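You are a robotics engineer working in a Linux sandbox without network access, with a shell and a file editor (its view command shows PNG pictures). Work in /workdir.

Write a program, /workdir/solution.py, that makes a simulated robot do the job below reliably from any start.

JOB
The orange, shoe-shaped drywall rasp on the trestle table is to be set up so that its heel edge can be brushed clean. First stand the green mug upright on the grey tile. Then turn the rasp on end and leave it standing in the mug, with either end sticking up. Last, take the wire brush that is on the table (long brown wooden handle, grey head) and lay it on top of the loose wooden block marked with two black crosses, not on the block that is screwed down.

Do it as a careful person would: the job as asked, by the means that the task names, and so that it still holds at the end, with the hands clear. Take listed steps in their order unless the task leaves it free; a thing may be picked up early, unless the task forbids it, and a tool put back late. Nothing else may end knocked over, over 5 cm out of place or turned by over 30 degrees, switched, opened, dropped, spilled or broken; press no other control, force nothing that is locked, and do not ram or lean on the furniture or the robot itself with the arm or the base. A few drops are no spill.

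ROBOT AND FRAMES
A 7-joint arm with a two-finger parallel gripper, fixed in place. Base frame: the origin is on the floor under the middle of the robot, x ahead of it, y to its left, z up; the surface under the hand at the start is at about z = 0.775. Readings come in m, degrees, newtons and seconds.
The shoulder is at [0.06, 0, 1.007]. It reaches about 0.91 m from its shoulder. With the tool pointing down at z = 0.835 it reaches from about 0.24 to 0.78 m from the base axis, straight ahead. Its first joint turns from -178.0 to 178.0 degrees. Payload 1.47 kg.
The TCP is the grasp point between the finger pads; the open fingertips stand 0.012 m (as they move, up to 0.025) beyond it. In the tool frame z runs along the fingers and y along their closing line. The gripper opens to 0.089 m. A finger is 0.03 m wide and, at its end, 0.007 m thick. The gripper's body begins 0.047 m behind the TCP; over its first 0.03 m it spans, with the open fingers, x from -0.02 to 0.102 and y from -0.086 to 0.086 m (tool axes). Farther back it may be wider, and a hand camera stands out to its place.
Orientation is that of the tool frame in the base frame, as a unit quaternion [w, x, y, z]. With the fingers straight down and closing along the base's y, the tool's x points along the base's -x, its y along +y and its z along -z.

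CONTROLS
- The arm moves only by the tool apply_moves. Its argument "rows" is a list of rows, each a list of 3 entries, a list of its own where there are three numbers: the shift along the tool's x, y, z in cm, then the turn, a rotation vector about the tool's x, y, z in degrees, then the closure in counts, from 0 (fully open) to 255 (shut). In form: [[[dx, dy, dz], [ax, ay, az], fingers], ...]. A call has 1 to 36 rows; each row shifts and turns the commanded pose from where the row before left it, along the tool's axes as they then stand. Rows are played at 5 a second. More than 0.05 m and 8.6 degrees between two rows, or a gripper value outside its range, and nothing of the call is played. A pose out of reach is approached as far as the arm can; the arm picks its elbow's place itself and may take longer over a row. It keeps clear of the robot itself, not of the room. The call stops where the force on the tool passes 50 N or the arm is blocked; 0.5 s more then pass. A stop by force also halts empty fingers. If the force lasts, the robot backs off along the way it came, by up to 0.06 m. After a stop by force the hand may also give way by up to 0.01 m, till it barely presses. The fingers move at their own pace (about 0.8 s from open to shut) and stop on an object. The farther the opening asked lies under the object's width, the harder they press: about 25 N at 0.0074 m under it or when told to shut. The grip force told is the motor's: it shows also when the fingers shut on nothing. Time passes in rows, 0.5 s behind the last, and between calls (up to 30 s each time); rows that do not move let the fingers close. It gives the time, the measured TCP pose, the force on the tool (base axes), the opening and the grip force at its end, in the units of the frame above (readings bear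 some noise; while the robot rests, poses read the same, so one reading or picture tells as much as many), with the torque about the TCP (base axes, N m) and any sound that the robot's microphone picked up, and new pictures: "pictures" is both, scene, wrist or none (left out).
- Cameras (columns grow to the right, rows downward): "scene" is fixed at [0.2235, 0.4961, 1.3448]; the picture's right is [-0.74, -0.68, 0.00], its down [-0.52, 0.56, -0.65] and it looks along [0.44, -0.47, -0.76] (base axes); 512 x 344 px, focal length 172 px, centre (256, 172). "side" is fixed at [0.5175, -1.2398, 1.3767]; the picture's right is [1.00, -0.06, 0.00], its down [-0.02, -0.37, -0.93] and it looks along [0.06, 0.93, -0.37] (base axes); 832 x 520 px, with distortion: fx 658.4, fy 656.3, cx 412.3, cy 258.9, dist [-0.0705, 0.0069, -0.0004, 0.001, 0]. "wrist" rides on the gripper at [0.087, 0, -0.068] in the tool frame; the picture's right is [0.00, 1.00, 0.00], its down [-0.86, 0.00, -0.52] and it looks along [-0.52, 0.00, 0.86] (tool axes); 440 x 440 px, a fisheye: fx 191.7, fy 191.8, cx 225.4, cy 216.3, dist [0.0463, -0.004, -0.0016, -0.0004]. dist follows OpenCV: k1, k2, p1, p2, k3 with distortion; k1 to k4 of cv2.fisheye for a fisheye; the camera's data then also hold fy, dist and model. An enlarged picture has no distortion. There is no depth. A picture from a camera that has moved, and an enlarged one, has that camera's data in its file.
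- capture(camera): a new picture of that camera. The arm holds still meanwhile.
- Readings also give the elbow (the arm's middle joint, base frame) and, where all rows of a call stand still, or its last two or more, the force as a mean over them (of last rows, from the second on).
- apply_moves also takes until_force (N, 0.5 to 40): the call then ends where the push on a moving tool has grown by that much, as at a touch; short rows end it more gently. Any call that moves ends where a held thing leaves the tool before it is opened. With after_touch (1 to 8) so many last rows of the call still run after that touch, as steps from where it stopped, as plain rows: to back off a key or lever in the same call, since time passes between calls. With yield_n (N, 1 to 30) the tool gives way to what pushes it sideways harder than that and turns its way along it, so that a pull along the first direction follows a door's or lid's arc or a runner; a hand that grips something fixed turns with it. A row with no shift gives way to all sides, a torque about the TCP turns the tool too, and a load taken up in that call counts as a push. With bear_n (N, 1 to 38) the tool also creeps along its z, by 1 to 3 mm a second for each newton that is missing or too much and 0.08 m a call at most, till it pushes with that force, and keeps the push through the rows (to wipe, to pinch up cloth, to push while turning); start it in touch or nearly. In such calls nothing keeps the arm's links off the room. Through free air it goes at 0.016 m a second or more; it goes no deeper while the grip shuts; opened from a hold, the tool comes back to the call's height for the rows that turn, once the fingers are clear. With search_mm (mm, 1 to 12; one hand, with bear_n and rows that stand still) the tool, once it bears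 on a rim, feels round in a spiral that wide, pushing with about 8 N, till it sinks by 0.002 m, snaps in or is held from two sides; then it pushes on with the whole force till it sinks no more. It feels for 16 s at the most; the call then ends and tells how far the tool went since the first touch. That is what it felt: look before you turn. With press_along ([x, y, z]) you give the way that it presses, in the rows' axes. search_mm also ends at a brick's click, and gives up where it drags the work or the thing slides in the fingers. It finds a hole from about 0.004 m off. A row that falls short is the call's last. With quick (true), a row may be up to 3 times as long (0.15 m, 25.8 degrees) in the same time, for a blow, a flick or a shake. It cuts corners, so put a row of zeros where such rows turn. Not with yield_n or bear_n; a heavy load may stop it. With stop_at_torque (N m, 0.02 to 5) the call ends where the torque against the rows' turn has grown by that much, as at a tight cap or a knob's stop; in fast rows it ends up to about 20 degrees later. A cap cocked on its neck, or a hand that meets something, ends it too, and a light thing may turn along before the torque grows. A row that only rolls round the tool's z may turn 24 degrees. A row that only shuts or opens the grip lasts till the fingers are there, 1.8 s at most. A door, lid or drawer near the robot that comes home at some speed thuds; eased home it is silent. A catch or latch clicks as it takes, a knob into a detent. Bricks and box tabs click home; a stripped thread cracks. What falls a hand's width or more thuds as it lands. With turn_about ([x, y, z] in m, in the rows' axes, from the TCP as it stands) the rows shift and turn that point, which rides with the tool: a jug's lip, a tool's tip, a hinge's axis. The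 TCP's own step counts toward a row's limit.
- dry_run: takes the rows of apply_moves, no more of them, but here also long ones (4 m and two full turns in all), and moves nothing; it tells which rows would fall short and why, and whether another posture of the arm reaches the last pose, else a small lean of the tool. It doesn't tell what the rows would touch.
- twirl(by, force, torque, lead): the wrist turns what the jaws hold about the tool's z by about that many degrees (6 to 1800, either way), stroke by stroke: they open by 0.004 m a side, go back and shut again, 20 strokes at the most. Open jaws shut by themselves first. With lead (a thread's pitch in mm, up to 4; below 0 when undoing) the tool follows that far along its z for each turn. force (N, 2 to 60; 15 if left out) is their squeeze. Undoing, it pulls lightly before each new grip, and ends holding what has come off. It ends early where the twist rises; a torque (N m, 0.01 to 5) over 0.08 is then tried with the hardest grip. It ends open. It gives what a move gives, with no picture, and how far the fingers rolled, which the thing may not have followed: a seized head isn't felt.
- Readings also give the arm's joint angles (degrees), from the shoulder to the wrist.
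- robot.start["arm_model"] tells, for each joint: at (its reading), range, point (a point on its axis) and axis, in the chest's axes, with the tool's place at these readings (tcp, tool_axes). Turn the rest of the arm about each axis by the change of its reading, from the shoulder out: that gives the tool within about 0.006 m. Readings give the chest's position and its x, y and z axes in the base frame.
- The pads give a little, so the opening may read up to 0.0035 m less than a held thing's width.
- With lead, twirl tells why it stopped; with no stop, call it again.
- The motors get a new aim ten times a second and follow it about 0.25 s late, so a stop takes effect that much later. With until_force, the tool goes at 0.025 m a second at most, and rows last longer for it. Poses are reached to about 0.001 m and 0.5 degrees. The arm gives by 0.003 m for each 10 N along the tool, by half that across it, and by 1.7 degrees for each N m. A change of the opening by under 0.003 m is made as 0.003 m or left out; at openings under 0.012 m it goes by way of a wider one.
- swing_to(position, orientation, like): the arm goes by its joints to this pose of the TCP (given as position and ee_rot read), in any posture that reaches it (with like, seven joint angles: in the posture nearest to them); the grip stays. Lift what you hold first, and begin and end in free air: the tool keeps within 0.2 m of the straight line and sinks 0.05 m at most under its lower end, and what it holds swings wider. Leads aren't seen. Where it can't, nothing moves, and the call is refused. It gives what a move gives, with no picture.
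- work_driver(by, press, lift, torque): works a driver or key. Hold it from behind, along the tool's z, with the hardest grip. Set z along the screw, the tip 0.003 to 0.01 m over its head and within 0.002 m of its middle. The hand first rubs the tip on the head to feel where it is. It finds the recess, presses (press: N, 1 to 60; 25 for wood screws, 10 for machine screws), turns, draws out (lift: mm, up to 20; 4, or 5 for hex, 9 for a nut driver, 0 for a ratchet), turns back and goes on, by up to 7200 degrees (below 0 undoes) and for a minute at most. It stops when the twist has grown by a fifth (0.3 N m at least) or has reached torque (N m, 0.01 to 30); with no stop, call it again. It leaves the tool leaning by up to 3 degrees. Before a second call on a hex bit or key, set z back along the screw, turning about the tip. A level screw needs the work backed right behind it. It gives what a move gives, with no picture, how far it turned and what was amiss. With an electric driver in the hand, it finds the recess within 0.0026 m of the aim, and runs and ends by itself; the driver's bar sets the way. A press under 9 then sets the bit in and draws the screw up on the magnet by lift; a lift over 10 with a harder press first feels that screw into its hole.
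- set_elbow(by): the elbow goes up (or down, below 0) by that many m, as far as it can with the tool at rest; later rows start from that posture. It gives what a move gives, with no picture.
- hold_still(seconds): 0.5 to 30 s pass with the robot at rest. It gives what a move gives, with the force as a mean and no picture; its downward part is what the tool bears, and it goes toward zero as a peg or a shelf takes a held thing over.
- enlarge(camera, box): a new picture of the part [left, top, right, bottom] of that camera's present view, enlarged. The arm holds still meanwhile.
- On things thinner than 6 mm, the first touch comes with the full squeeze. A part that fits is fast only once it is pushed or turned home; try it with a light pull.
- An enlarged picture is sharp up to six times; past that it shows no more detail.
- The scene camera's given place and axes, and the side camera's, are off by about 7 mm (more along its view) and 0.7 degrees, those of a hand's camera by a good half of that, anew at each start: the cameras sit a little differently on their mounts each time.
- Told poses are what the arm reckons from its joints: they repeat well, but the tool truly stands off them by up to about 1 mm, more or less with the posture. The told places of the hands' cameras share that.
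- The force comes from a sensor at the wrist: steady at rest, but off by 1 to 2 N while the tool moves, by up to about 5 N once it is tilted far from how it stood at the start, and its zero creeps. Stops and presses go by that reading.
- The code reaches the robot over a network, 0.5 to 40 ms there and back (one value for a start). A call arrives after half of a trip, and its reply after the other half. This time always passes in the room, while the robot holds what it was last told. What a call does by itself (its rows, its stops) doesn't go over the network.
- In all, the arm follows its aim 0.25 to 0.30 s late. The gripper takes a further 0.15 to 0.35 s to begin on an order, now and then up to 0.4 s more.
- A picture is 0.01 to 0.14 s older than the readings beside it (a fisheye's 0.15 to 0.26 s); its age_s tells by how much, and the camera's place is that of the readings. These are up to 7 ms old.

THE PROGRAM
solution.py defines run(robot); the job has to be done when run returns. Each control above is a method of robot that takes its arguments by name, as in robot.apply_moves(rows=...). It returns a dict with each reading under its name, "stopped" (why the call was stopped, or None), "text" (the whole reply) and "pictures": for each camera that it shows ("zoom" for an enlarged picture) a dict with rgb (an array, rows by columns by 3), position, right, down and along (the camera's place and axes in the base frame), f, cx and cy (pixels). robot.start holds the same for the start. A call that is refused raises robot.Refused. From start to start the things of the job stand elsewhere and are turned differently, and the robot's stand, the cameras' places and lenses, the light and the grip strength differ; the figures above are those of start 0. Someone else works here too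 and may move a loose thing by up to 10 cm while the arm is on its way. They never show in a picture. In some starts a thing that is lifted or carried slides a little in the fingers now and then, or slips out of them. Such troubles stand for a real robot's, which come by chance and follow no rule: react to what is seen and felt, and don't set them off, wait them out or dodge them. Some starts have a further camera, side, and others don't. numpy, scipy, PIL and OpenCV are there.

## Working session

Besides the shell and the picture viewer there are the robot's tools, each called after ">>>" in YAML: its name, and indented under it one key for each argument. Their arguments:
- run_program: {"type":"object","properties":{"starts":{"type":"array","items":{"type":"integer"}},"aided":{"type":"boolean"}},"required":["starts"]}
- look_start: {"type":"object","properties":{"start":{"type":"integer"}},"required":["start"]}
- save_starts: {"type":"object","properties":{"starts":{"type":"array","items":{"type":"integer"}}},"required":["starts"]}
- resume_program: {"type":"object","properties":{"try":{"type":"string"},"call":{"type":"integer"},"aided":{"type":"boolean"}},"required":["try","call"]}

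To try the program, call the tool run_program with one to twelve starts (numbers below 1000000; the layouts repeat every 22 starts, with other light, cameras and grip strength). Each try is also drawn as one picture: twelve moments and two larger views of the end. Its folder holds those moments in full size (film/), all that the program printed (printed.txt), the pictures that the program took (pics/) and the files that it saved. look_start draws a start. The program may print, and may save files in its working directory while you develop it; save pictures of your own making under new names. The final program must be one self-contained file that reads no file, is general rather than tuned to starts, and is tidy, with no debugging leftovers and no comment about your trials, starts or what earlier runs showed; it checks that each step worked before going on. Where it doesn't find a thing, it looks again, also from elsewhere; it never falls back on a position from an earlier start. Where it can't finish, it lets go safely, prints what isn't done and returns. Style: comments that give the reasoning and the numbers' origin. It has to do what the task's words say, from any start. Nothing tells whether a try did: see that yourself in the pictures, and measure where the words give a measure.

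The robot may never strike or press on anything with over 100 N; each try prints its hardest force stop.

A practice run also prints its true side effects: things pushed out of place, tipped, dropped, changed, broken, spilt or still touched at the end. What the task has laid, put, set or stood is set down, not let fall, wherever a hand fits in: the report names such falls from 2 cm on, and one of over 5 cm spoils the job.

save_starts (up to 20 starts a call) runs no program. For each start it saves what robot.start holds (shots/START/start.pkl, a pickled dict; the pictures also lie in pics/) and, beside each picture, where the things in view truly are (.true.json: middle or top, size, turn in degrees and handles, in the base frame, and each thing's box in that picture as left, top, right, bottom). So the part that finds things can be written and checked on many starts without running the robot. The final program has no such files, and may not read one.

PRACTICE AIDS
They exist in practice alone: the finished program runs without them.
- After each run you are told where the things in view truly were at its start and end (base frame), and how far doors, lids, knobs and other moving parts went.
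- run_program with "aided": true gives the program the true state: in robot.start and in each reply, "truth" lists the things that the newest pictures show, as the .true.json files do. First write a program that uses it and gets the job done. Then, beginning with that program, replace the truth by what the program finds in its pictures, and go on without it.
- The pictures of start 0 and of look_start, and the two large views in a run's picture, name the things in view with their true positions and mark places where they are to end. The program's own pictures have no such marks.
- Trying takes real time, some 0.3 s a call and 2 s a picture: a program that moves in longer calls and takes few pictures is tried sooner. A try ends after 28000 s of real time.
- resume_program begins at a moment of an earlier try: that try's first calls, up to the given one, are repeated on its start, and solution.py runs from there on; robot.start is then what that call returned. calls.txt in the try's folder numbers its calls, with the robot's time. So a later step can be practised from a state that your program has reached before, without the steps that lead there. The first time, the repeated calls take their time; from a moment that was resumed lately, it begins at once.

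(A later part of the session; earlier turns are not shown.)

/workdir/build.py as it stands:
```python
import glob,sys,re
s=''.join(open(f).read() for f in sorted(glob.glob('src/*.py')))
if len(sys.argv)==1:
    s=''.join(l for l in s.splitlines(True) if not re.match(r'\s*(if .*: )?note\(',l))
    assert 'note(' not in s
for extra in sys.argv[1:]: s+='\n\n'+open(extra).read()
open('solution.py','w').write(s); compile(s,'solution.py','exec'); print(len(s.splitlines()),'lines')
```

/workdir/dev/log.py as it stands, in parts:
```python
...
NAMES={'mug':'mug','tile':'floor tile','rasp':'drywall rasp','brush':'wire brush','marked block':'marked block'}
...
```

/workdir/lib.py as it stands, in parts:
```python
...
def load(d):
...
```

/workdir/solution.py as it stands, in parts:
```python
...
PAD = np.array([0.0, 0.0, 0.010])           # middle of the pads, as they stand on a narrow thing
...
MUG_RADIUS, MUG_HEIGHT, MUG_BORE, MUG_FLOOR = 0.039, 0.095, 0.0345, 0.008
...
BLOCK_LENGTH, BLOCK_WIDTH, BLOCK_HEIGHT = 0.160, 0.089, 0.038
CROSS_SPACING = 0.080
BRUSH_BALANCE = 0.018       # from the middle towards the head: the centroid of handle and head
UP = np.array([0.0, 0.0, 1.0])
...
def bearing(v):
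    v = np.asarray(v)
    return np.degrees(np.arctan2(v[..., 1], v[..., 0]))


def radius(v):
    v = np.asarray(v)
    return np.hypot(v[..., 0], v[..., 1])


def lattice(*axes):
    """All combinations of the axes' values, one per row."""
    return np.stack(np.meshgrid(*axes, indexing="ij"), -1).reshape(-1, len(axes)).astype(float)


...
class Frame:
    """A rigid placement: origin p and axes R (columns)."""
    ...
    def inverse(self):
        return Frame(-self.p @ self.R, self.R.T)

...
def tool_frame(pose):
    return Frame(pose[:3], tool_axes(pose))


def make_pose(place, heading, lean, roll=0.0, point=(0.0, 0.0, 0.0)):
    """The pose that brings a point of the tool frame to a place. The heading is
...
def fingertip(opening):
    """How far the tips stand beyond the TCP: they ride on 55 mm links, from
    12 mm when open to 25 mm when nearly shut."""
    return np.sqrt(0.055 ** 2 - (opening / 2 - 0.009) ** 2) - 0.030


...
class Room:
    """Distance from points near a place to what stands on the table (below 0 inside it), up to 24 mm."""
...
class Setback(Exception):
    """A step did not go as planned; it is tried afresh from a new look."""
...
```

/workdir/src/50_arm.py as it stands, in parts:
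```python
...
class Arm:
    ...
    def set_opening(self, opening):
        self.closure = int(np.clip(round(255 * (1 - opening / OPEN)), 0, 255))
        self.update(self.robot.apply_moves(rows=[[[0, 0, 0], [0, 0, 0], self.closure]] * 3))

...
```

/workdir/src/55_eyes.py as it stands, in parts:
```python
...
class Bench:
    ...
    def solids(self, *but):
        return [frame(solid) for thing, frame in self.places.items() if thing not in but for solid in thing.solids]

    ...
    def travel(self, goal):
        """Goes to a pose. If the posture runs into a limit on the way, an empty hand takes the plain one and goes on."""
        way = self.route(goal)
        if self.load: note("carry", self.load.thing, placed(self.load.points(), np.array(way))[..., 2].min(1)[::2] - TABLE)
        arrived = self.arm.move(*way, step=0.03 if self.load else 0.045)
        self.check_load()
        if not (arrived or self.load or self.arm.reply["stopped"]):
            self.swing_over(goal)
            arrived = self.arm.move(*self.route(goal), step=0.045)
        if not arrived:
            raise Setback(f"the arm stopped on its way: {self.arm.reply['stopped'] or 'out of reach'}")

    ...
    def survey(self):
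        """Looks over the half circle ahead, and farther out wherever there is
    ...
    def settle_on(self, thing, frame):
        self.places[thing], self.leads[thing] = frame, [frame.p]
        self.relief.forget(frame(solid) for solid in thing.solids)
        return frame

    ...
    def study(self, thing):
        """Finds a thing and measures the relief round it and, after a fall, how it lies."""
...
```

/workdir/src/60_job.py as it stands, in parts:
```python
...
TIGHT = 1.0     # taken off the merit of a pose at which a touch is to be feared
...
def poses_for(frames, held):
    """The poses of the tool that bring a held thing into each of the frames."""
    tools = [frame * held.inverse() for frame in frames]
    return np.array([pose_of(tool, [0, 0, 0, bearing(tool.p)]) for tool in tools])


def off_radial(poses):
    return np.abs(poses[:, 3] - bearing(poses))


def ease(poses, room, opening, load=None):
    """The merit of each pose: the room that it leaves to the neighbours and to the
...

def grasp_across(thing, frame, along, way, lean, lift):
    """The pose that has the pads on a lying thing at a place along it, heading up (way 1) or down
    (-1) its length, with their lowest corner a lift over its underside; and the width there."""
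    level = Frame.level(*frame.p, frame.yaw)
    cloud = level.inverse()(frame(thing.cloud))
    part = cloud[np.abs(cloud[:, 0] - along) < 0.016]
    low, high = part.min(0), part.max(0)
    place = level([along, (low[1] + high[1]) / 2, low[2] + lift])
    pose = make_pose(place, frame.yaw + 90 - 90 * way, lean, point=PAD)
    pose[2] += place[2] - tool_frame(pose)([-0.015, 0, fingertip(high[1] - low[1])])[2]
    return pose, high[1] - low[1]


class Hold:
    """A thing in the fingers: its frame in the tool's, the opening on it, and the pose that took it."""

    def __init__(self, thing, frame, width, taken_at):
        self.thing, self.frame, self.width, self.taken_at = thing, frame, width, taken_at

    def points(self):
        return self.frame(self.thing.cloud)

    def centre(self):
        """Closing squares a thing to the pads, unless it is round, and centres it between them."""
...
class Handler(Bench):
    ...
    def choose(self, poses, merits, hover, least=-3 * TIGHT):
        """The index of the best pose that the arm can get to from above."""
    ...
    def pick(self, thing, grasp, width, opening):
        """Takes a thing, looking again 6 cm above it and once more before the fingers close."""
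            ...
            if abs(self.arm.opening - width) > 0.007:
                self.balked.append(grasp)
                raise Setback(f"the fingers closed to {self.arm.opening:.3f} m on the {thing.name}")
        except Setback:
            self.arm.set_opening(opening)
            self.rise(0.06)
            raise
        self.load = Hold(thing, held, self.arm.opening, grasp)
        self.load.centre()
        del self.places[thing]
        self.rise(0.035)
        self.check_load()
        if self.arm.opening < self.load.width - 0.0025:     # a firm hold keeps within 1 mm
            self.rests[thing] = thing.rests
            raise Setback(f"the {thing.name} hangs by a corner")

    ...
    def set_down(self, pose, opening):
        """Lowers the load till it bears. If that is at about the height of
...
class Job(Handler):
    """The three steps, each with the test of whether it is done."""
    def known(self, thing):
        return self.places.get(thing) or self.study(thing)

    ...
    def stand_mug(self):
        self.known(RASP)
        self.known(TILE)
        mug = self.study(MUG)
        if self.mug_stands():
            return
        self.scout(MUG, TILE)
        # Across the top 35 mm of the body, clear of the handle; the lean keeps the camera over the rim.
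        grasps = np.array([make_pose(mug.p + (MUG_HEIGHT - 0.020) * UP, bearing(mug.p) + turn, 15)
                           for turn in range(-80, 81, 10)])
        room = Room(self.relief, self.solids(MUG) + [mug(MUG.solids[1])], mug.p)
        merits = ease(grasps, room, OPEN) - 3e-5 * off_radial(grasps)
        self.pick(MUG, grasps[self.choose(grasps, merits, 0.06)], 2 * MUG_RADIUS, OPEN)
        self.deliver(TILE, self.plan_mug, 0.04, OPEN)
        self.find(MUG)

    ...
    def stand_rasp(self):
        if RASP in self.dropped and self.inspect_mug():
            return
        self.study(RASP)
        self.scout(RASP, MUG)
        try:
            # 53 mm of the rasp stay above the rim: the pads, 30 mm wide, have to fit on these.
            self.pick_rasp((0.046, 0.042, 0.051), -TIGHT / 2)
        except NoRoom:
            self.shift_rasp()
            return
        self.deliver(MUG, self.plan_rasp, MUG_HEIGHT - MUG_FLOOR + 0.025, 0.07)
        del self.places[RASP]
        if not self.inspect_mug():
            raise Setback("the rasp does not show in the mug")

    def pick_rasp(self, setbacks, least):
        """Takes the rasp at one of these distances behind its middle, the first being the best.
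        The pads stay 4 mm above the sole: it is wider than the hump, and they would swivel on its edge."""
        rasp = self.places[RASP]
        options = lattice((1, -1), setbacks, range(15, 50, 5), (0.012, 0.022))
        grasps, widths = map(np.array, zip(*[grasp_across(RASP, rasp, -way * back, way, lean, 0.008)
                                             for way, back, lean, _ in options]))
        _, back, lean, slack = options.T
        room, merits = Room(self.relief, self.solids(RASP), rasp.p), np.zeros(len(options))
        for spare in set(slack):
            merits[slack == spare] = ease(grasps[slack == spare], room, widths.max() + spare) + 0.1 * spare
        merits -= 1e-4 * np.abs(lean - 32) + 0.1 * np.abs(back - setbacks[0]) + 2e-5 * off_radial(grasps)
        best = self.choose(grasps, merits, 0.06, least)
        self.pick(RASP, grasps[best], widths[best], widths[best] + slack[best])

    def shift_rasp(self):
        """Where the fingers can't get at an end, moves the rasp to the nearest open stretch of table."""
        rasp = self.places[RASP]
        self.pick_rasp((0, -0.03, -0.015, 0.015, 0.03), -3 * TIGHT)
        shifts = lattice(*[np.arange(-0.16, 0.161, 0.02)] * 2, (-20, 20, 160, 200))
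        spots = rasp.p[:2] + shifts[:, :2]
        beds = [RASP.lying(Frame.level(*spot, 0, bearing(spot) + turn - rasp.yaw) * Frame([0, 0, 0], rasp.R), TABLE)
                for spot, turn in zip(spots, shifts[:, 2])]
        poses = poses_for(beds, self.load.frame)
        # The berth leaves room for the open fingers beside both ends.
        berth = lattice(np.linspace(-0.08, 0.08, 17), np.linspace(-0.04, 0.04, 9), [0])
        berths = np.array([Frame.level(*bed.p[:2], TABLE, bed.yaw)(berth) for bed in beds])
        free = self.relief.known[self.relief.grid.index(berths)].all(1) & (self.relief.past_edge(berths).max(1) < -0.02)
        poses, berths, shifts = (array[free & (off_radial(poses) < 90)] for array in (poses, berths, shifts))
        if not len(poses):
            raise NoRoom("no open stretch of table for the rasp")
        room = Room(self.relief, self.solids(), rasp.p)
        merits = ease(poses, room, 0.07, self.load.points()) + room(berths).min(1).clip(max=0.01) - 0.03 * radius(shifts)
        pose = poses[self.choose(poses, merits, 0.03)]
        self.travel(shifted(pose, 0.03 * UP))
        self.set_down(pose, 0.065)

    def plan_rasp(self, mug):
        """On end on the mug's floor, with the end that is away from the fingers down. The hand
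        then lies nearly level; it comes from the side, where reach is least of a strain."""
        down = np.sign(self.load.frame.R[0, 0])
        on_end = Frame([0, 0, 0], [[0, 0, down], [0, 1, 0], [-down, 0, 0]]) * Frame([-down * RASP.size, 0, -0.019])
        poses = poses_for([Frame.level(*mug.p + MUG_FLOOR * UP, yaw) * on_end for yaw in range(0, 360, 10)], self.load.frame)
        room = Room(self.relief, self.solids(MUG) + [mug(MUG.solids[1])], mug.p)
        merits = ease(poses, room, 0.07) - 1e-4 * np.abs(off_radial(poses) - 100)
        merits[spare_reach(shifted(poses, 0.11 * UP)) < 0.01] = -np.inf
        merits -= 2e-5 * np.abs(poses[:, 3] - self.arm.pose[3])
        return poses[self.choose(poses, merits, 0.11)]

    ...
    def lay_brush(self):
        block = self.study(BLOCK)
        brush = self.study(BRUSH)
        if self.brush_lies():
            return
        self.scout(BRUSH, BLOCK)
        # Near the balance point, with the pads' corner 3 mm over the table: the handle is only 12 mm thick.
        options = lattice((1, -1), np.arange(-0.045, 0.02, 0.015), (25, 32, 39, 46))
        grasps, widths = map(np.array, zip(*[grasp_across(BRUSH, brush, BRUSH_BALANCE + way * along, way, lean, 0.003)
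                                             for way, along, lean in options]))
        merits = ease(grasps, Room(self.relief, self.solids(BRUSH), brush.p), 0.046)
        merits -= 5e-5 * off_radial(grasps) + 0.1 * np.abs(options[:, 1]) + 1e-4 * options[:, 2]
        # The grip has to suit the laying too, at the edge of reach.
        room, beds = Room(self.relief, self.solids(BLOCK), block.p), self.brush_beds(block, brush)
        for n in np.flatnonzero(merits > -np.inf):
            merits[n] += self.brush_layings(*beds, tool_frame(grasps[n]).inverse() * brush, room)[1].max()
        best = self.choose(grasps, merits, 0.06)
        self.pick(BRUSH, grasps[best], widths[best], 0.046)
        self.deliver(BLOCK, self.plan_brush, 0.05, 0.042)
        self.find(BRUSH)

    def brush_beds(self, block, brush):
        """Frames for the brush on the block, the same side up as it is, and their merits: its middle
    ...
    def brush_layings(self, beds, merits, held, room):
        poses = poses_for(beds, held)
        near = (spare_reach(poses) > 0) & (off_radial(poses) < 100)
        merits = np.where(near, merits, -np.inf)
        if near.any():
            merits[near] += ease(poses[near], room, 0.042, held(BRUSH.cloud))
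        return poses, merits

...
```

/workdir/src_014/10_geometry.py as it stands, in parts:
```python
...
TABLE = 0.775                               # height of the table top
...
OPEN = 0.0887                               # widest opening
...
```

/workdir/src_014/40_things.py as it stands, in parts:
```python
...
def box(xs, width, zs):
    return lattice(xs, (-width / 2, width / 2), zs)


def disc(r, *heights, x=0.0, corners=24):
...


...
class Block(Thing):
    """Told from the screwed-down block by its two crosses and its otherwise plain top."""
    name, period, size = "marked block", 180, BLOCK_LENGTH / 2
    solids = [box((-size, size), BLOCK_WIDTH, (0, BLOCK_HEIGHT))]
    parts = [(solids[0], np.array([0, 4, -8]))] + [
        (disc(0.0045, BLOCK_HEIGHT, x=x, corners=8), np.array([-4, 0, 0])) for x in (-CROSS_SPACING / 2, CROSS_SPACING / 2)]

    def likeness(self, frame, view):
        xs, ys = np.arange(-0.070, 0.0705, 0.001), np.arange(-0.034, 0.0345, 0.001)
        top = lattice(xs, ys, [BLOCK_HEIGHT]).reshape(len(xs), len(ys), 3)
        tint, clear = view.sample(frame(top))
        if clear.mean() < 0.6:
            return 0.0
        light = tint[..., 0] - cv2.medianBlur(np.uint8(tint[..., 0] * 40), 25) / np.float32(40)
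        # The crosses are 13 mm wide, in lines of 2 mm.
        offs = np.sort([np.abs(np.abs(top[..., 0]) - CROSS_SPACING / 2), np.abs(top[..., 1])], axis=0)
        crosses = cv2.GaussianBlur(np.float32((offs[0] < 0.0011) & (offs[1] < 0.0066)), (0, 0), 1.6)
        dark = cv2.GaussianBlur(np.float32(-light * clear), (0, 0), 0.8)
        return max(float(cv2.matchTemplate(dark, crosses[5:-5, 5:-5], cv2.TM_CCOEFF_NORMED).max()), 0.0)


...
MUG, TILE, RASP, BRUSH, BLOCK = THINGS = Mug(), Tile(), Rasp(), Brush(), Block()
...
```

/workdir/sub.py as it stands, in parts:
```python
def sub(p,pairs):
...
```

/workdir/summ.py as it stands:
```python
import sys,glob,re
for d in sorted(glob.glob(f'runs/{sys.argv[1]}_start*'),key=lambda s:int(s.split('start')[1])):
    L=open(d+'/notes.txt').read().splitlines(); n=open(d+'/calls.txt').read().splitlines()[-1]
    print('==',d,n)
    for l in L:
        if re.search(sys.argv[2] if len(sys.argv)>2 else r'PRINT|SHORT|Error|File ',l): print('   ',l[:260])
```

```bash
cd /workdir && python3 - <<'EOF'
from sub import sub
sub('src/60_job.py',[
(('def grasp_across(','class Hold:'),'''def rolls_at(place):
    """A thing that lies crosswise is within reach up to 0.77 m; if the hand
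    leans outwards over it, by 12 or 24 degrees, up to 0.82 or 0.87 m."""
    return (0,) if radius(place) < 0.75 else (0, 12, -12, 24, -24)


def grasp_across(thing, frame, along, way, lean, roll, lift):
    """The pose that has the pads on a lying thing at a place along it, heading up (way 1) or down
    (-1) its length, with their lowest corner a lift over its underside; and the width there."""
    level = Frame.level(*frame.p, frame.yaw)
    cloud = level.inverse()(frame(thing.cloud))
    part = cloud[np.abs(cloud[:, 0] - along) < 0.016]
    low, high = part.min(0), part.max(0)
    place, width = level([along, (low[1] + high[1]) / 2, low[2] + lift]), high[1] - low[1]
    pose = make_pose(place, frame.yaw + 90 - 90 * way, lean, roll, PAD)
    pose[2] += place[2] - tool_frame(pose)(box([-0.015], width, [fingertip(width)]))[:, 2].min()
    return pose, width


'''),
('''        self.known(TILE)
        mug = self.study(MUG)
''','''        tile = self.known(TILE)
        mug = self.study(MUG)
'''),
('''        # Across the top 35 mm of the body, clear of the handle; the lean keeps the camera over the rim.
        grasps = np.array([make_pose(mug.p + (MUG_HEIGHT - 0.020) * UP, bearing(mug.p) + turn, 15)
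''','''        # Across the top 35 mm of the body, clear of the handle. A lean of 15 degrees keeps the camera
        # over the rim and reaches 0.83 m; one of 35 reaches 0.90 m and just clears the rim behind.
        lean = np.interp(radius([mug.p, tile.p]).max(), (0.79, 0.87), (15, 35))
        grasps = np.array([make_pose(mug.p + (MUG_HEIGHT - 0.020) * UP, bearing(mug.p) + turn, lean)
'''),
('''self.pick_rasp((0.046, 0.042, 0.051), -TIGHT / 2)''','''self.pick_rasp((0.046, 0.042, 0.051), (0,), -TIGHT / 2)'''),
(('    def pick_rasp(','    def shift_rasp'),'''    def pick_rasp(self, setbacks, rolls, least):
        """Takes the rasp at one of these distances behind its middle, the first being the best.
        The pads stay 4 mm above the sole: it is wider than the hump, and they would swivel on its edge."""
        rasp = self.places[RASP]
        options = lattice((1, -1), setbacks, range(15, 50, 5), rolls, (0.012, 0.022))
        grasps, widths = map(np.array, zip(*[grasp_across(RASP, rasp, -way * back, way, lean, roll, 0.008)
                                             for way, back, lean, roll, _ in options]))
        _, back, lean, roll, spare = options.T
        slack = spare + 0.02 * np.sin(np.radians(np.abs(roll)))     # aslant, its 20 mm flanks add to its width
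        room, merits = Room(self.relief, self.solids(RASP), rasp.p), 0.1 * spare
        for more in set(slack):
            merits[slack == more] += ease(grasps[slack == more], room, widths.max() + more)
        merits -= 1e-4 * np.abs(lean - 32) + 5e-4 * np.abs(roll)
        merits -= 0.1 * np.abs(back - setbacks[0]) + 2e-5 * off_radial(grasps)
        best = self.choose(grasps, merits, 0.06, least)
        self.pick(RASP, grasps[best], widths[best], widths[best] + slack[best])

'''),
('''self.pick_rasp((0, -0.03, -0.015, 0.015, 0.03), -3 * TIGHT)''','''self.pick_rasp((0, -0.03, -0.015, 0.015, 0.03), rolls_at(rasp.p), -3 * TIGHT)'''),
('''        merits = ease(poses, room, 0.07, self.load.points()) + room(berths).min(1).clip(max=0.01) - 0.03 * radius(shifts)
''','''        merits = ease(poses, room, 0.07, self.load.points()) - 0.03 * radius(shifts)
        merits += room(berths).min(1).clip(max=0.01)
'''),
('''        self.set_down(pose, 0.065)
''','''        if not self.set_down(pose, 0.065):
            self.balked.append(pose)
            raise Setback("the rasp did not come to bear on the table")
        self.rests[RASP] = RASP.rests
'''),
('''        poses = poses_for([Frame.level(*mug.p + MUG_FLOOR * UP, yaw) * on_end for yaw in range(0, 360, 10)], self.load.frame)
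''','''        stands = [Frame.level(*mug.p + MUG_FLOOR * UP, yaw) * on_end for yaw in range(0, 360, 10)]
        poses = poses_for(stands, self.load.frame)
'''),
(('''        options = lattice((1, -1), np.arange(-0.045, 0.02, 0.015), (25''','''        best = self.choose(grasps, merits, 0.06)
        self.pick(BRUSH'''),'''        options = lattice((1, -1), np.arange(-0.045, 0.02, 0.015), (25, 32, 39, 46), rolls_at(brush.p))
        grasps, widths = map(np.array, zip(*[
            grasp_across(BRUSH, brush, BRUSH_BALANCE + way * along, way, lean, roll, 0.003)
            for way, along, lean, roll in options]))
        merits = ease(grasps, Room(self.relief, self.solids(BRUSH), brush.p), 0.046)
        merits -= 5e-5 * off_radial(grasps) + np.abs(options[:, 1:]) @ [0.1, 1e-4, 1e-3]
        # The grip has to suit the laying too, at the edge of reach.
        room, beds = Room(self.relief, self.solids(BLOCK), block.p), self.brush_beds(block, brush)
        for n in np.flatnonzero(merits > -np.inf):
            held = Hold(BRUSH, tool_frame(grasps[n]).inverse() * brush, widths[n], grasps[n]).frame
            merits[n] += self.brush_layings(*beds, held, room)[1].max()
'''),
('''        self.thing, self.frame, self.width, self.taken_at = thing, frame, width, taken_at
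''','''        self.thing, self.frame, self.width, self.taken_at = thing, frame, width, taken_at
        self.centre()
'''),
('''        self.load.centre()
        del''','''        del'''),
])
sub('src/55_eyes.py',[('''        """Goes to a pose. If the posture runs into a limit on the way, an empty hand takes the plain one and goes on."""''',
'''        """Goes to a pose. If the posture runs into a limit, an empty hand takes the plain one and goes on."""''')])
sub('src/40_things.py',[('''    parts = [(solids[0], np.array([0, 4, -8]))] + [
        (disc(0.0045, BLOCK_HEIGHT, x=x, corners=8), np.array([-4, 0, 0])) for x in (-CROSS_SPACING / 2, CROSS_SPACING / 2)]
''','''    parts = [(solids[0], np.array([0, 4, -8])),
             (disc(0.0045, BLOCK_HEIGHT, x=-CROSS_SPACING / 2, corners=8), np.array([-4, 0, 0])),
             (disc(0.0045, BLOCK_HEIGHT, x=CROSS_SPACING / 2, corners=8), np.array([-4, 0, 0]))]
''')])
EOF
python3 build.py dev/log.py; grep -n "def plan_brush" -A5 solution.py
```

```text
1604 lines
1510:    def plan_brush(self, block):
1511-        beds = self.brush_beds(block, tool_frame(self.load.taken_at) * self.load.frame)
1512-        poses, merits = self.brush_layings(*beds, self.load.frame, Room(self.relief, self.solids(BLOCK), block.p))
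1513-        return poses[self.choose(poses, merits, 0.05)]
1514-
1515-    # -- the whole
```

>>> run_program:
  starts: [51,45]
  aided: true

```text
start 51: the program ran to its end; ended at 304 s after 183 calls; force stops 0; side effects: none; picture: runs/016_start51/film.png
truly, at the start (base frame, m): mug middle [0.395, 0.204, 0.822], turned -124.0 degrees; floor tile middle [0.415, 0.545, 0.779], turned 91.0 degrees; drywall rasp middle [0.635, 0.582, 0.798], turned -177.0 degrees; wire brush middle [0.425, 0.061, 0.788], turned -171.0 degrees; marked block middle [0.941, -0.031, 0.794], turned 171.0 degrees
truly, at the end (base frame, m): mug middle [0.415, 0.526, 0.831], turned -96.0 degrees; floor tile middle [0.415, 0.545, 0.779], turned 91.0 degrees; drywall rasp middle [0.425, 0.536, 0.856], turned -41.0 degrees; wire brush middle [0.903, -0.049, 0.826], turned 151.0 degrees; marked block middle [0.941, -0.031, 0.794], turned 171.0 degrees; first cleat screw middle [0.65, 0.48, 0.819], slid to 0.0 (shut 0.0, open 0.01); second cleat screw middle [0.65, 0.43, 0.819], slid to 0.0 (shut 0.0, open 0.01); wire nut middle [0.605, 0.28, 0.788], turned 0.0 degrees; wire nut middle [0.65, 0.305, 0.788], turned 0.0 degrees; screwdriver middle [0.69, 0.685, 0.787], turned 2.0 degrees; screw gun chuck middle [0.664, 0.246, 0.807], turned to -0.0 degrees (shut 0.0, open 360.0)
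truly, parts that move: screw gun chuck turns from 0 (shut) to 360 (open) degrees: -0 at the start, -0 to -0 on the way, -0 at the end; third cleat screw slides from 0 (shut) to 16 (open) mm: -0 at the start, -0 to -0 on the way, -0 at the end; screw gun direction switch slides from 0 (shut) to 8 (open) mm: 0 at the start, 0 to 0 on the way, 0 at the end; screw gun trigger slides from 0 (shut) to 8 (open) mm: -0 at the start, -0 to -0 on the way, -0 at the end; pack six release button turns from 0 (shut) to 12 (open) degrees: -0 at the start, -0 to -0 on the way, -0 at the end; table charger switch turns from 0 (shut) to 52 (open) degrees: -0 at the start, -0 to -0 on the way, -0 at the end; pack five release button turns from 0 (shut) to 12 (open) degrees: -0 at the start, -0 to -0 on the way, -0 at the end; second cleat screw slides from 0 (shut) to 10 (open) mm: 0 at the start, 0 to 0 on the way, 0 at the end
Trying again: the mug is no longer where it was.
solution.py:1591: RuntimeWarning: invalid value encountered in arccos
  note('inhand',k,f"t={o['t']:.1f} d(tool)={np.round((np.array(t['centre'])-c)@T.R*1000).tolist()} tilt {t['tilt']} vs {np.degrees(np.arccos(F.R[2,2])):.0f} foot {t['foot_top_z'][0]:.3f} w {o['width']} F {o['wrist_force']} T {o['torque']}")

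start 45: the program ran to its end; ended at 289 s after 167 calls; force stops 0; side effects: none; picture: runs/016_start45/film.png
truly, at the start (base frame, m): mug middle [0.256, -0.304, 0.822], turned 17.0 degrees; floor tile middle [0.696, 0.058, 0.779], turned -114.0 degrees; drywall rasp middle [0.863, -0.046, 0.798], turned -38.0 degrees; wire brush middle [0.276, -0.43, 0.788], turned 51.0 degrees; marked block middle [0.615, -0.629, 0.794], turned -35.0 degrees; battery pack middle [0.357, -0.597, 0.861], turned -135.0 degrees; carpenter pencil middle [0.417, -0.417, 0.779], turned 45.0 degrees; pack six release button middle [0.317, -0.638, 0.86], turned to -0.0 degrees (shut 0.0, open 12.0); table charger switch middle [0.288, -0.641, 0.837], turned to -0.0 degrees (shut 0.0, open 52.0); table charger middle [0.333, -0.615, 0.803], turned -135.0 degrees; screw gun middle [0.588, -0.389, 0.809], turned 30.0 degrees; screw gun direction switch middle [0.584, -0.374, 0.812], slid to 0.0 (shut 0.0, open 0.008)
truly, at the end (base frame, m): mug middle [0.697, 0.074, 0.831], turned 36.0 degrees; floor tile middle [0.696, 0.058, 0.779], turned -114.0 degrees; drywall rasp middle [0.682, 0.055, 0.857], turned 85.0 degrees; wire brush middle [0.619, -0.629, 0.826], turned 145.0 degrees; marked block middle [0.615, -0.629, 0.794], turned -35.0 degrees; wire nut middle [0.626, -0.23, 0.788], turned -45.0 degrees; wire nut middle [0.675, -0.244, 0.788], turned -45.0 degrees; screwdriver middle [0.972, -0.003, 0.787], turned -43.0 degrees; screw gun chuck middle [0.644, -0.295, 0.807], turned to -0.0 degrees (shut 0.0, open 360.0)
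truly, parts that move: pack six release button turns from 0 (shut) to 12 (open) degrees: -0 at the start, -0 to -0 on the way, -0 at the end; table charger switch turns from 0 (shut) to 52 (open) degrees: -0 at the start, -0 to -0 on the way, -0 at the end; screw gun direction switch slides from 0 (shut) to 8 (open) mm: 0 at the start, 0 to 0 on the way, 0 at the end; screw gun trigger slides from 0 (shut) to 8 (open) mm: -0 at the start, -0 to -0 on the way, -0 at the end; screw gun chuck turns from 0 (shut) to 360 (open) degrees: -0 at the start, -0 to -0 on the way, -0 at the end; third cleat screw slides from 0 (shut) to 16 (open) mm: -0 at the start, -0 to -0 on the way, -0 at the end; pack five release button turns from 0 (shut) to 12 (open) degrees: -0 at the start, -0 to -0 on the way, -0 at the end; first cleat screw slides from 0 (shut) to 10 (open) mm: 0 at the start, 0 to 0 on the way, 0 at the end
```

```bash
cd /workdir && cat > dev/resume.py <<'EOF'
# ---- practice only: begin from a resumed moment (hand not open, mug already on the tile)
TILE.found=0.62
_work=Job.work
def _w(self):
    self.arm.set_opening(OPEN); _work(self)
Job.work=_w
EOF
sed -i 's/np.arccos(F.R\[2,2\])/np.arccos(np.clip(F.R[2,2],-1,1))/' dev/log.py; python3 build.py dev/log.py dev/resume.py; python3 summ.py 016 'PRINT|SHORT|choose|touch' | cut -c1-170
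```

```text
1612 lines
== runs/016_start45 167 289.1 s capture
    [c80 v32] choose [0.2378, -0.3107, 0.85, -12.5675, 15.0, 0.0] 0.0228
    [c88 v34] choose [0.6843, 0.0645, 0.859, 7.3511, 15.3958, -0.1447] 0.0233
    [c93 v35] touch True [-0.0001, -0.0013, -0.0001, 0.0272, 0.1374, -0.0519] {'stopped': "stopped in row 7: the force on the tool changed by as much as was asked; the co
    [c99 v37] choose [0.8175, -0.0138, 0.8112, -38.3976, 30.0, 0.0] 0.0113
    [c107 v39] choose [0.6798, 0.0453, 0.9181, -100.0, -60.0019, 0.0] 0.0224
    [c112 v40] touch True [0.0009, 0.0006, -0.0028, -0.0639, -0.1601, 0.0795] {'stopped': "stopped in row 8: the force on the tool changed by as much as was asked; the co
    [c146 v56] choose [0.291, -0.4126, 0.8068, -128.8745, 39.0, 0.0] 0.0521
    [c154 v58] choose [0.5978, -0.614, 0.8456, -35.0894, 38.8606, 0.0] 0.0357
    [c159 v59] touch True [0.0001, -0.0008, -0.0003, 0.1971, 0.0328, -0.2756] {'stopped': "stopped in row 7: the force on the tool changed by as much as was asked; the co
== runs/016_start51 183 303.6 s capture
    [c80 v32] choose [0.4049, 0.2173, 0.85, 28.2255, 15.0, 0.0] 0.0240
    [c84 v33] PRINT Trying again: the mug is no longer where it was.
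    [c94 v38] choose [0.4966, 0.2057, 0.85, 22.4989, 15.0, 0.0] 0.0240
    [c102 v40] choose [0.4156, 0.5434, 0.8595, 52.7274, 14.8331, 0.3034] 0.0247
    [c107 v41] touch True [0.001, 0.0001, 0.0004, 0.2391, -0.037, 0.0279] {'stopped': "stopped in row 7: the force on the tool changed by as much as was asked; the comman
    [c113 v43] choose [0.5821, 0.5774, 0.8115, 2.4555, 30.0, 0.0] 0.0179
    [c121 v45] choose [0.4272, 0.5296, 0.913, -50.0, -60.202, 0.0] 0.0228
    [c126 v46] touch True [-0.0008, 0.0011, -0.0016, -0.0908, -0.0007, 0.2543] {'stopped': "stopped in row 8: the force on the tool changed by as much as was asked; the c
    [c160 v62] choose [0.397, 0.0559, 0.8061, 8.4395, 46.0, 0.0] 0.0466
    [c168 v64] choose [0.8783, -0.0338, 0.8438, -29.5451, 46.179, 0.0] 0.0272
    [c173 v65] touch True [0.0003, -0.0003, -0.0001, -0.1521, 0.2966, -0.1194] {'stopped': "stopped in row 7: the force on the tool changed by as much as was asked; the c
```

>>> resume_program:
  try: "015_start51"
  call: 276
  aided: true

```text
start 51: the program ran to its end; ended at 682 s after 194 calls; force stops 0; side effects: none; picture: runs/017_start51/film.png
truly, at the start (base frame, m): mug middle [0.395, 0.204, 0.822], turned -124.0 degrees; floor tile middle [0.415, 0.545, 0.779], turned 91.0 degrees; drywall rasp middle [0.635, 0.582, 0.798], turned -177.0 degrees; wire brush middle [0.425, 0.061, 0.788], turned -171.0 degrees; marked block middle [0.941, -0.031, 0.794], turned 171.0 degrees
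truly, at the end (base frame, m): mug middle [0.415, 0.533, 0.831], turned -105.0 degrees; floor tile middle [0.415, 0.545, 0.779], turned 91.0 degrees; drywall rasp middle [0.611, 0.58, 0.798], turned 155.0 degrees; wire brush middle [0.425, 0.061, 0.788], turned -171.0 degrees; marked block middle [0.941, -0.031, 0.794], turned 171.0 degrees; carpenter pencil middle [0.59, 0.0, 0.779], turned 90.0 degrees; screw gun middle [0.691, 0.141, 0.809], turned 75.0 degrees; screw gun direction switch middle [0.678, 0.148, 0.812], slid to 0.0 (shut 0.0, open 0.008); screw gun trigger middle [0.704, 0.154, 0.809], slid to -0.0 (shut 0.0, open 0.008); chalk line reel middle [0.723, -0.005, 0.792], turned 60.0 degrees; battery pack middle [0.675, -0.17, 0.861], turned -90.0 degrees; screw gun chuck middle [0.664, 0.246, 0.807], turned to -0.0 degrees (shut 0.0, open 360.0); wire nut middle [0.605, 0.28, 0.788], turned 0.0 degrees; battery pack middle [0.804, 0.106, 0.812], turned 75.0 degrees; pack six release button middle [0.675, -0.227, 0.86], turned to -0.0 degrees (shut 0.0, open 12.0); table charger middle [0.67, -0.2, 0.803], turned -90.0 degrees
truly, parts that move: screw gun chuck turns from 0 (shut) to 360 (open) degrees: -0 at the start, -0 to -0 on the way, -0 at the end; screw gun direction switch slides from 0 (shut) to 8 (open) mm: 0 at the start, 0 to 0 on the way, 0 at the end; screw gun trigger slides from 0 (shut) to 8 (open) mm: -0 at the start, -0 to -0 on the way, -0 at the end; pack six release button turns from 0 (shut) to 12 (open) degrees: -0 at the start, -0 to -0 on the way, -0 at the end; table charger switch turns from 0 (shut) to 52 (open) degrees: -0 at the start, -0 to -0 on the way, -0 at the end; pack five release button turns from 0 (shut) to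 12 (open) degrees: -0 at the start, -0 to -0 on the way, -0 at the end; second cleat screw slides from 0 (shut) to 10 (open) mm: 0 at the start, 0 to 0 on the way, 0 at the end; third cleat screw slides from 0 (shut) to 16 (open) mm: -0 at the start, -0 to -0 on the way, -0 at the end
Giving up: the tile is nowhere to be seen.
Not done: stand the mug on the tile.
Not done: stand the rasp in the mug.
Not done: lay the brush on the marked block.
```

```bash
cd /workdir && cat > dev/resume.py <<'EOF'
# ---- practice only: begin from a resumed moment (hand not open, mug already on the tile)
_work=Job.work
def _w(self):
    self.arm.set_opening(OPEN); self.survey()
    T={t['name']:t for v in VIEWS for t in v['truth'] or []}
    t=T['floor tile']; self.settle_on(TILE,Frame.level(*t['centre'][:2],TABLE,t['yaw']))
    for th in (RASP,BRUSH):
        t=T[NAMES[th.name]]
        if t['tilt']>3: self.rests[th]=th.rests; self.leads[th]=[np.r_[t['centre'][:2],TABLE]]
    _work(self)
Job.work=_w
EOF
python3 build.py dev/log.py dev/resume.py
```

```text
1617 lines
```

>>> resume_program:
  try: "015_start51"
  call: 276
  aided: true

```text
start 51: the program ran to its end; ended at 818 s after 236 calls; force stops 0; side effects: none; picture: runs/018_start51/film.png
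truly, at the start (base frame, m): mug middle [0.395, 0.204, 0.822], turned -124.0 degrees; floor tile middle [0.415, 0.545, 0.779], turned 91.0 degrees; drywall rasp middle [0.635, 0.582, 0.798], turned -177.0 degrees; wire brush middle [0.425, 0.061, 0.788], turned -171.0 degrees; marked block middle [0.941, -0.031, 0.794], turned 171.0 degrees
truly, at the end (base frame, m): mug middle [0.416, 0.533, 0.831], turned -105.0 degrees; floor tile middle [0.415, 0.545, 0.779], turned 91.0 degrees; drywall rasp middle [0.429, 0.543, 0.855], turned -38.0 degrees; wire brush middle [0.425, 0.058, 0.788], turned -171.0 degrees; marked block middle [0.941, -0.031, 0.794], turned 171.0 degrees; carpenter pencil middle [0.59, 0.0, 0.779], turned 90.0 degrees; screw gun middle [0.691, 0.141, 0.809], turned 75.0 degrees; screw gun direction switch middle [0.678, 0.148, 0.812], slid to 0.0 (shut 0.0, open 0.008); wire nut middle [0.605, 0.28, 0.788], turned 0.0 degrees; screw gun trigger middle [0.704, 0.154, 0.809], slid to -0.0 (shut 0.0, open 0.008); screw gun chuck middle [0.664, 0.246, 0.807], turned to -0.0 degrees (shut 0.0, open 360.0); chalk line reel middle [0.723, -0.005, 0.792], turned 60.0 degrees; wire nut middle [0.65, 0.305, 0.788], turned 0.0 degrees; battery pack middle [0.675, -0.17, 0.861], turned -90.0 degrees; table charger middle [0.67, -0.2, 0.803], turned -90.0 degrees; pack six release button middle [0.675, -0.227, 0.86], turned to -0.0 degrees (shut 0.0, open 12.0)
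truly, parts that move: second cleat screw slides from 0 (shut) to 10 (open) mm: 0 at the start, 0 to 0 on the way, 0 at the end; screw gun chuck turns from 0 (shut) to 360 (open) degrees: -0 at the start, -0 to -0 on the way, -0 at the end; screw gun direction switch slides from 0 (shut) to 8 (open) mm: 0 at the start, 0 to 0 on the way, 0 at the end; screw gun trigger slides from 0 (shut) to 8 (open) mm: -0 at the start, -0 to -0 on the way, -0 at the end; third cleat screw slides from 0 (shut) to 16 (open) mm: -0 at the start, -0 to -0 on the way, -0 at the end; pack six release button turns from 0 (shut) to 12 (open) degrees: -0 at the start, -0 to -0 on the way, -0 at the end; table charger switch turns from 0 (shut) to 52 (open) degrees: -0 at the start, -0 to -0 on the way, -0 at the end; pack five release button turns from 0 (shut) to 12 (open) degrees: -0 at the start, -0 to -0 on the way, -0 at the end
Trying again: the brush slipped out of the fingers.
Trying again: the brush is no longer where it was.
Trying again: the brush is no longer where it was.
Trying again: the brush is no longer where it was.
Trying again: the brush is no longer where it was.
Trying again: the brush is no longer where it was.
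Trying again: the brush is no longer where it was.
Trying again: the brush is no longer where it was.
Trying again: the brush is no longer where it was.
Trying again: the brush is no longer where it was.
Trying again: the brush is no longer where it was.
Not done: lay the brush on the marked block.
```

>>> resume_program:
  try: "013_start18"
  call: 136
  aided: true

```text
start 18: the program crashed; ended at 225 s after 0 calls; force stops 0; side effects: table rasp0 was dropped, not set down; picture: runs/019_start18/film.png
truly, at the start (base frame, m): mug middle [0.3, -0.3, 0.822], turned 145.0 degrees; floor tile middle [0.673, 0.095, 0.779], turned 108.0 degrees; drywall rasp middle [0.898, -0.035, 0.798], turned -40.0 degrees; wire brush middle [0.105, -0.593, 0.788], turned -94.0 degrees; marked block middle [0.602, -0.678, 0.794], turned -57.0 degrees; screw gun middle [0.588, -0.389, 0.809], turned 30.0 degrees; screw gun direction switch middle [0.584, -0.375, 0.812], slid to 0.0 (shut 0.0, open 0.008); carpenter pencil middle [0.417, -0.417, 0.779], turned 45.0 degrees; screw gun chuck middle [0.643, -0.295, 0.807], turned to -0.0 degrees (shut 0.0, open 360.0); screw gun trigger middle [0.607, -0.389, 0.809], slid to -0.0 (shut 0.0, open 0.008); wire nut middle [0.626, -0.23, 0.788], turned -45.0 degrees; wire nut middle [0.675, -0.244, 0.788], turned -45.0 degrees; chalk line reel middle [0.507, -0.515, 0.792], turned 15.0 degrees; battery pack middle [0.357, -0.598, 0.861], turned -135.0 degrees; battery pack middle [0.643, -0.493, 0.812], turned 30.0 degrees
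truly, at the end (base frame, m): mug middle [0.654, 0.098, 0.831], turned -171.0 degrees; floor tile middle [0.673, 0.095, 0.779], turned 108.0 degrees; drywall rasp middle [0.752, -0.065, 0.796], turned -134.0 degrees; wire brush middle [0.105, -0.593, 0.788], turned -94.0 degrees; marked block middle [0.602, -0.678, 0.794], turned -57.0 degrees; screwdriver middle [0.972, -0.004, 0.787], turned -43.0 degrees; wire nut middle [0.626, -0.23, 0.788], turned -45.0 degrees; wire nut middle [0.675, -0.244, 0.788], turned -45.0 degrees; seam tape roll middle [0.955, -0.148, 0.799], turned -45.0 degrees; single wall box middle [0.806, -0.311, 0.81], turned -35.0 degrees
truly, parts that move: screw gun direction switch slides from 0 (shut) to 8 (open) mm: 0 at the start, 0 to 0 on the way, 0 at the end; screw gun chuck turns from 0 (shut) to 360 (open) degrees: -0 at the start, -0 to -0 on the way, -0 at the end; screw gun trigger slides from 0 (shut) to 8 (open) mm: -0 at the start, -0 to -0 on the way, -0 at the end; pack six release button turns from 0 (shut) to 12 (open) degrees: -0 at the start, -0 to -0 on the way, -0 at the end; table charger switch turns from 0 (shut) to 52 (open) degrees: -0 at the start, -0 to -0 on the way, -0 at the end
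most recent call last):
  File "solution.py", line 1599, in run
    try: _run(Spy(robot))
         ~~~~^^^^^^^^^^^^
  File "solution.py", line 1542, in run
    job = Job(robot)
  File "solution.py", line 1208, in __init__
    super().__init__(robot)
    ~~~~~~~~~~~~~~~~^^^^^^^
  File "solution.py", line 1595, in _i
    def _i(self,r): CTX['job']=self; _init(self,r)
                                     ~~~~~^^^^^^^^
  File "solution.py", line 920, in __init__
    self.white = white_of(robot.start["pictures"]["wrist"])
                          ~~~~~~~~~~~~~~~~~~~~~~~^^^^^^^^^
KeyError: 'wrist'

Traceback (most recent call last):
  File "solution.py", line 1602, in run
    j=CTX['job']; C=j.correction
                    ^^^^^^^^^^^^
AttributeError: 'Job' object has no attribute 'correction'
```

```bash
cd /workdir && grep -E "PRINT|SHORT|choose|touch|grip|spot (rasp|brush)|prop|refit" runs/018_start51/notes.txt | cut -c1-210 | head -60; sed -n 130,145p runs/013_start18/calls.txt
```

```text
[c46 v14] spot rasp F([610.2, 579.0, 775.0] rv[0.0, 0.0, 154.7]) 1.0000 ERR [-0.8, -1.0] -0.3 tilt 0
[c54 v18] spot rasp F([611.2, 579.0, 775.0] rv[0.0, 0.0, 154.7]) 1.0000 ERR [0.2, -1.0] -0.3 tilt 0
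[c66 v24] spot rasp F([610.2, 579.0, 775.0] rv[0.0, 0.0, 154.7]) 1.0000 ERR [-0.8, -1.0] -0.3 tilt 0
[c66 v24] choose [0.5919, 0.5835, 0.8176, -25.3014, 20.0, 24.0] 0.0101
[c70 v25] spot rasp F([611.2, 579.0, 775.0] rv[0.0, 0.0, 154.7]) 0.9558 ERR [0.2, -1.0] -0.3 tilt 0
[c72 v26] spot rasp F([611.4, 581.0, 775.0] rv[0.0, 0.0, 156.4]) 0.9471 ERR [0.4, 1.0] 1.4 tilt 0
[c73 v26] grip 0.0414 {'stopped': None, 't': 506.6, 'wrist_force': [0.0, 0.5, 0.3], 'torque': [-0.11, 0.05, -0.04], 'width': 0.0445, 'finger_force': 27.6, 'joint angles': [61.5, 60.3, -19.4, 63.5, 0.9, 30.6, 84
[c74 v26] choose [0.5736, 0.5715, 0.8179, 24.4535, 20.1159, 0.0] 0.0269
[c78 v26] touch True [-0.0, 0.0007, 0.0074, 0.0625, -0.0711, 0.0073] {'stopped': "stopped in row 3: the force on the tool changed by as much as was asked; the commanded pose now lies on the row's line, as far a
[c82 v27] spot rasp F([591.1, 573.7, 775.0] rv[0.0, 0.0, 21.3]) 1.0000 ERR [-1.9, -1.3] 0.3 tilt 0
[c90 v31] prop rasp F([591.1, 573.7, 775.0] rv[0.0, 0.0, 21.3]) 1.0000 1.0000 0.0000 0.0000 1.0000
[c90 v31] prop rasp F([598.1, 553.2, 797.5] rv[22.4, -118.8, -112.8]) 0.9275 0.9275 -0.0016 0.0016 1.0000
[c90 v31] prop rasp F([583.1, 593.7, 797.5] rv[91.8, 17.3, 16.4]) 0.8986 0.8986 -0.0033 0.0000 1.0000
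[c90 v31] spot rasp F([591.1, 573.7, 775.0] rv[0.0, 0.0, 21.3]) propped ERR [-1.9, -1.3] 0.3 tilt 0
[c90 v31] choose [0.5495, 0.5575, 0.8102, 21.2813, 15.0, 0.0] 0.0116
[c94 v32] spot rasp F([592.8, 573.7, 775.0] rv[0.0, 0.0, 21.6]) 1.0000 ERR [-0.2, -1.3] 0.6 tilt 0
[c96 v33] spot rasp F([593.1, 574.1, 775.0] rv[0.0, 0.0, 21.6]) 1.0000 ERR [0.1, -0.9] 0.6 tilt 0
[c97 v33] grip 0.0419 {'stopped': None, 't': 543.4, 'wrist_force': [0.2, 0.4, 0.7], 'torque': [-0.06, 0.1, -0.01], 'width': 0.0388, 'finger_force': 27.6, 'joint angles': [52.2, 56.8, -3.0, 61.2, -6.7, 49.0, 33.
[c98 v33] choose [0.43, 0.5373, 0.9062, -50.0, -75.2805, 0.0] 0.0224
[c101 v34] refit 1.0000 [2.1, -1.7, -4.2]
[c103 v34] touch True [-0.0001, 0.0002, -0.0023, -0.1279, -0.1775, -0.001] {'stopped': "stopped in row 8: the force on the tool changed by as much as was asked; the commanded pose now lies on the row's line, as
[c122 v42] spot brush F([427.4, 60.9, 775.0] rv[-0.0, -0.0, -171.8]) 0.8713 ERR [2.4, -0.1] -0.8 tilt 0
[c130 v46] spot brush F([421.4, 59.9, 775.0] rv[-0.0, -0.0, -171.4]) 0.8137 ERR [-3.6, -1.1] -0.4 tilt 0
[c138 v50] choose [0.3817, 0.0538, 0.8061, 8.6353, 46.0, 0.0] 0.0490
[c142 v51] spot brush F([423.4, 59.9, 775.0] rv[-0.0, -0.0, -170.9]) 0.7943 ERR [-1.6, -1.1] 0.1 tilt 0
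[c144 v52] spot brush F([419.4, 58.9, 775.0] rv[-0.0, -0.0, -170.9]) 0.6718 ERR [-5.6, -2.1] 0.1 tilt 0
[c144 v52] spot brush F([419.4, 58.9, 775.0] rv[-0.0, -0.0, -170.9]) 0.7464 outline ERR [-5.6, -2.1] 0.1 tilt 0
[c145 v52] grip 0.0220 {'stopped': None, 't': 636.8, 'wrist_force': [-0.4, 0.3, 0.1], 'torque': [-0.05, -0.02, -0.02], 'width': 0.022, 'finger_force': 28.2, 'joint angles': [62.9, -34.5, -76.3, 170.2, -156.0, 2
[c146 v52] PRINT Trying again: the brush slipped out of the fingers.
[c152 v54] spot brush F([423.7, 58.0, 775.0] rv[-0.0, -0.0, -170.5]) 0.8647 ERR [-1.3, 0.0] 0.5 tilt 0
[c160 v58] prop brush F([425.5, 48.8, 797.3] rv[9.3, -128.5, -113.3]) 0.5925 0.5960 0.0050 0.0149 0.6991
[c160 v58] prop brush F([418.3, 56.7, 799.0] rv[-178.8, -14.7, -7.8]) 0.9194 0.9194 -0.0246 0.0047 0.2625
[c160 v58] spot brush F([425.5, 48.8, 797.3] rv[9.3, -128.5, -113.3]) propped ERR [0.5, -9.2] 1.2 tilt 0
[c160 v58] choose [0.4003, 0.0572, 0.8171, 10.216, 32.0, 0.0] 0.0495
[c164 v59] spot brush F([424.3, 46.8, 787.4] rv[15.9, -127.2, -112.5]) 0.3830 ERR [-0.7, -11.2] 5.2 tilt 0
[c164 v59] spot brush F([426.4, 47.8, 797.3] rv[9.3, -128.5, -113.3]) 0.4199 outline ERR [1.4, -10.2] 1.2 tilt 0
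[c164 v59] PRINT Trying again: the brush is no longer where it was.
[c168 v61] spot brush F([430.2, 53.5, 797.3] rv[7.2, -129.5, -114.3]) 0.3471 ERR [5.2, -4.5] -0.7 tilt 0
[c168 v61] spot brush F([426.9, 53.1, 797.3] rv[7.2, -129.5, -114.3]) 0.6393 outline ERR [1.9, -4.9] -0.7 tilt 0
[c168 v61] choose [0.402, 0.0624, 0.8171, 8.3062, 32.0, 0.0] 0.0496
[c172 v62] spot brush F([422.6, 45.8, 787.4] rv[12.2, -129.1, -114.2]) 0.4523 ERR [-2.4, -12.2] 1.8 tilt 0
[c172 v62] spot brush F([429.0, 48.0, 797.3] rv[9.9, -128.2, -113.1]) 0.4894 outline ERR [4.0, -10.0] 1.8 tilt 0
[c172 v62] PRINT Trying again: the brush is no longer where it was.
[c176 v64] spot brush F([426.6, 49.8, 787.4] rv[12.7, -128.9, -114.0]) 0.5093 ERR [1.6, -8.2] 2.3 tilt 0
[c176 v64] spot brush F([430.4, 54.0, 797.3] rv[7.2, -129.5, -114.3]) 0.6359 outline ERR [5.4, -4.0] -0.7 tilt 0
[c176 v64] choose [0.4056, 0.0632, 0.8171, 8.3062, 32.0, 0.0] 0.0497
[c180 v65] spot brush F([417.7, 44.6, 787.4] rv[12.6, -128.9, -114.1]) 0.4781 ERR [-7.3, -13.4] 2.1 tilt 0
[c180 v65] spot brush F([432.6, 48.7, 797.3] rv[9.8, -128.2, -113.1]) 0.4413 outline ERR [7.6, -9.3] 1.7 tilt 0
[c180 v65] PRINT Trying again: the brush is no longer where it was.
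[c184 v67] spot brush F([427.2, 49.8, 787.4] rv[12.9, -128.8, -113.9]) 0.5114 ERR [2.2, -8.2] 2.4 tilt 0
[c184 v67] spot brush F([430.5, 54.0, 797.3] rv[7.2, -129.5, -114.3]) 0.6120 outline ERR [5.5, -4.0] -0.7 tilt 0
[c184 v67] choose [0.4056, 0.0632, 0.8171, 8.3062, 32.0, 0.0] 0.0496
[c188 v68] spot brush F([428.2, 47.5, 797.3] rv[10.1, -128.1, -113.0]) 0.4580 ERR [3.2, -10.5] 2.0 tilt 0
[c188 v68] spot brush F([425.7, 52.3, 797.3] rv[4.7, -130.6, -115.4]) 0.3564 outline ERR [0.7, -5.7] -2.9 tilt 0
[c188 v68] PRINT Trying again: the brush is no longer where it was.
[c192 v70] spot brush F([427.1, 49.9, 787.4] rv[12.7, -128.9, -114.0]) 0.5339 ERR [2.1, -8.1] 2.3 tilt 0
[c192 v70] spot brush F([430.5, 54.0, 797.3] rv[7.2, -129.5, -114.3]) 0.6175 outline ERR [5.5, -4.0] -0.7 tilt 0
[c192 v70] choose [0.4056, 0.0632, 0.8171, 8.3062, 32.0, 0.0] 0.0496
[c196 v71] spot brush F([418.9, 44.7, 787.4] rv[12.4, -129.0, -114.2]) 0.4823 ERR [-6.1, -13.3] 2.0 tilt 0
[c196 v71] spot brush F([425.8, 55.1, 797.3] rv[4.3, -130.8, -115.6]) 0.3827 outline ERR [0.8, -2.9] -3.3 tilt 0
130 211.4 s apply_moves
131 213.0 s apply_moves
132 213.2 s dry_run
133 220.3 s apply_moves
134 220.4 s capture
135 221.8 s apply_moves
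136 224.6 s apply_moves
137 229.7 s apply_moves
138 229.8 s capture
139 232.2 s apply_moves
140 232.2 s capture
141 235.3 s apply_moves
142 235.3 s capture
143 237.5 s apply_moves
144 240.2 s swing_to
145 241.8 s apply_moves
```

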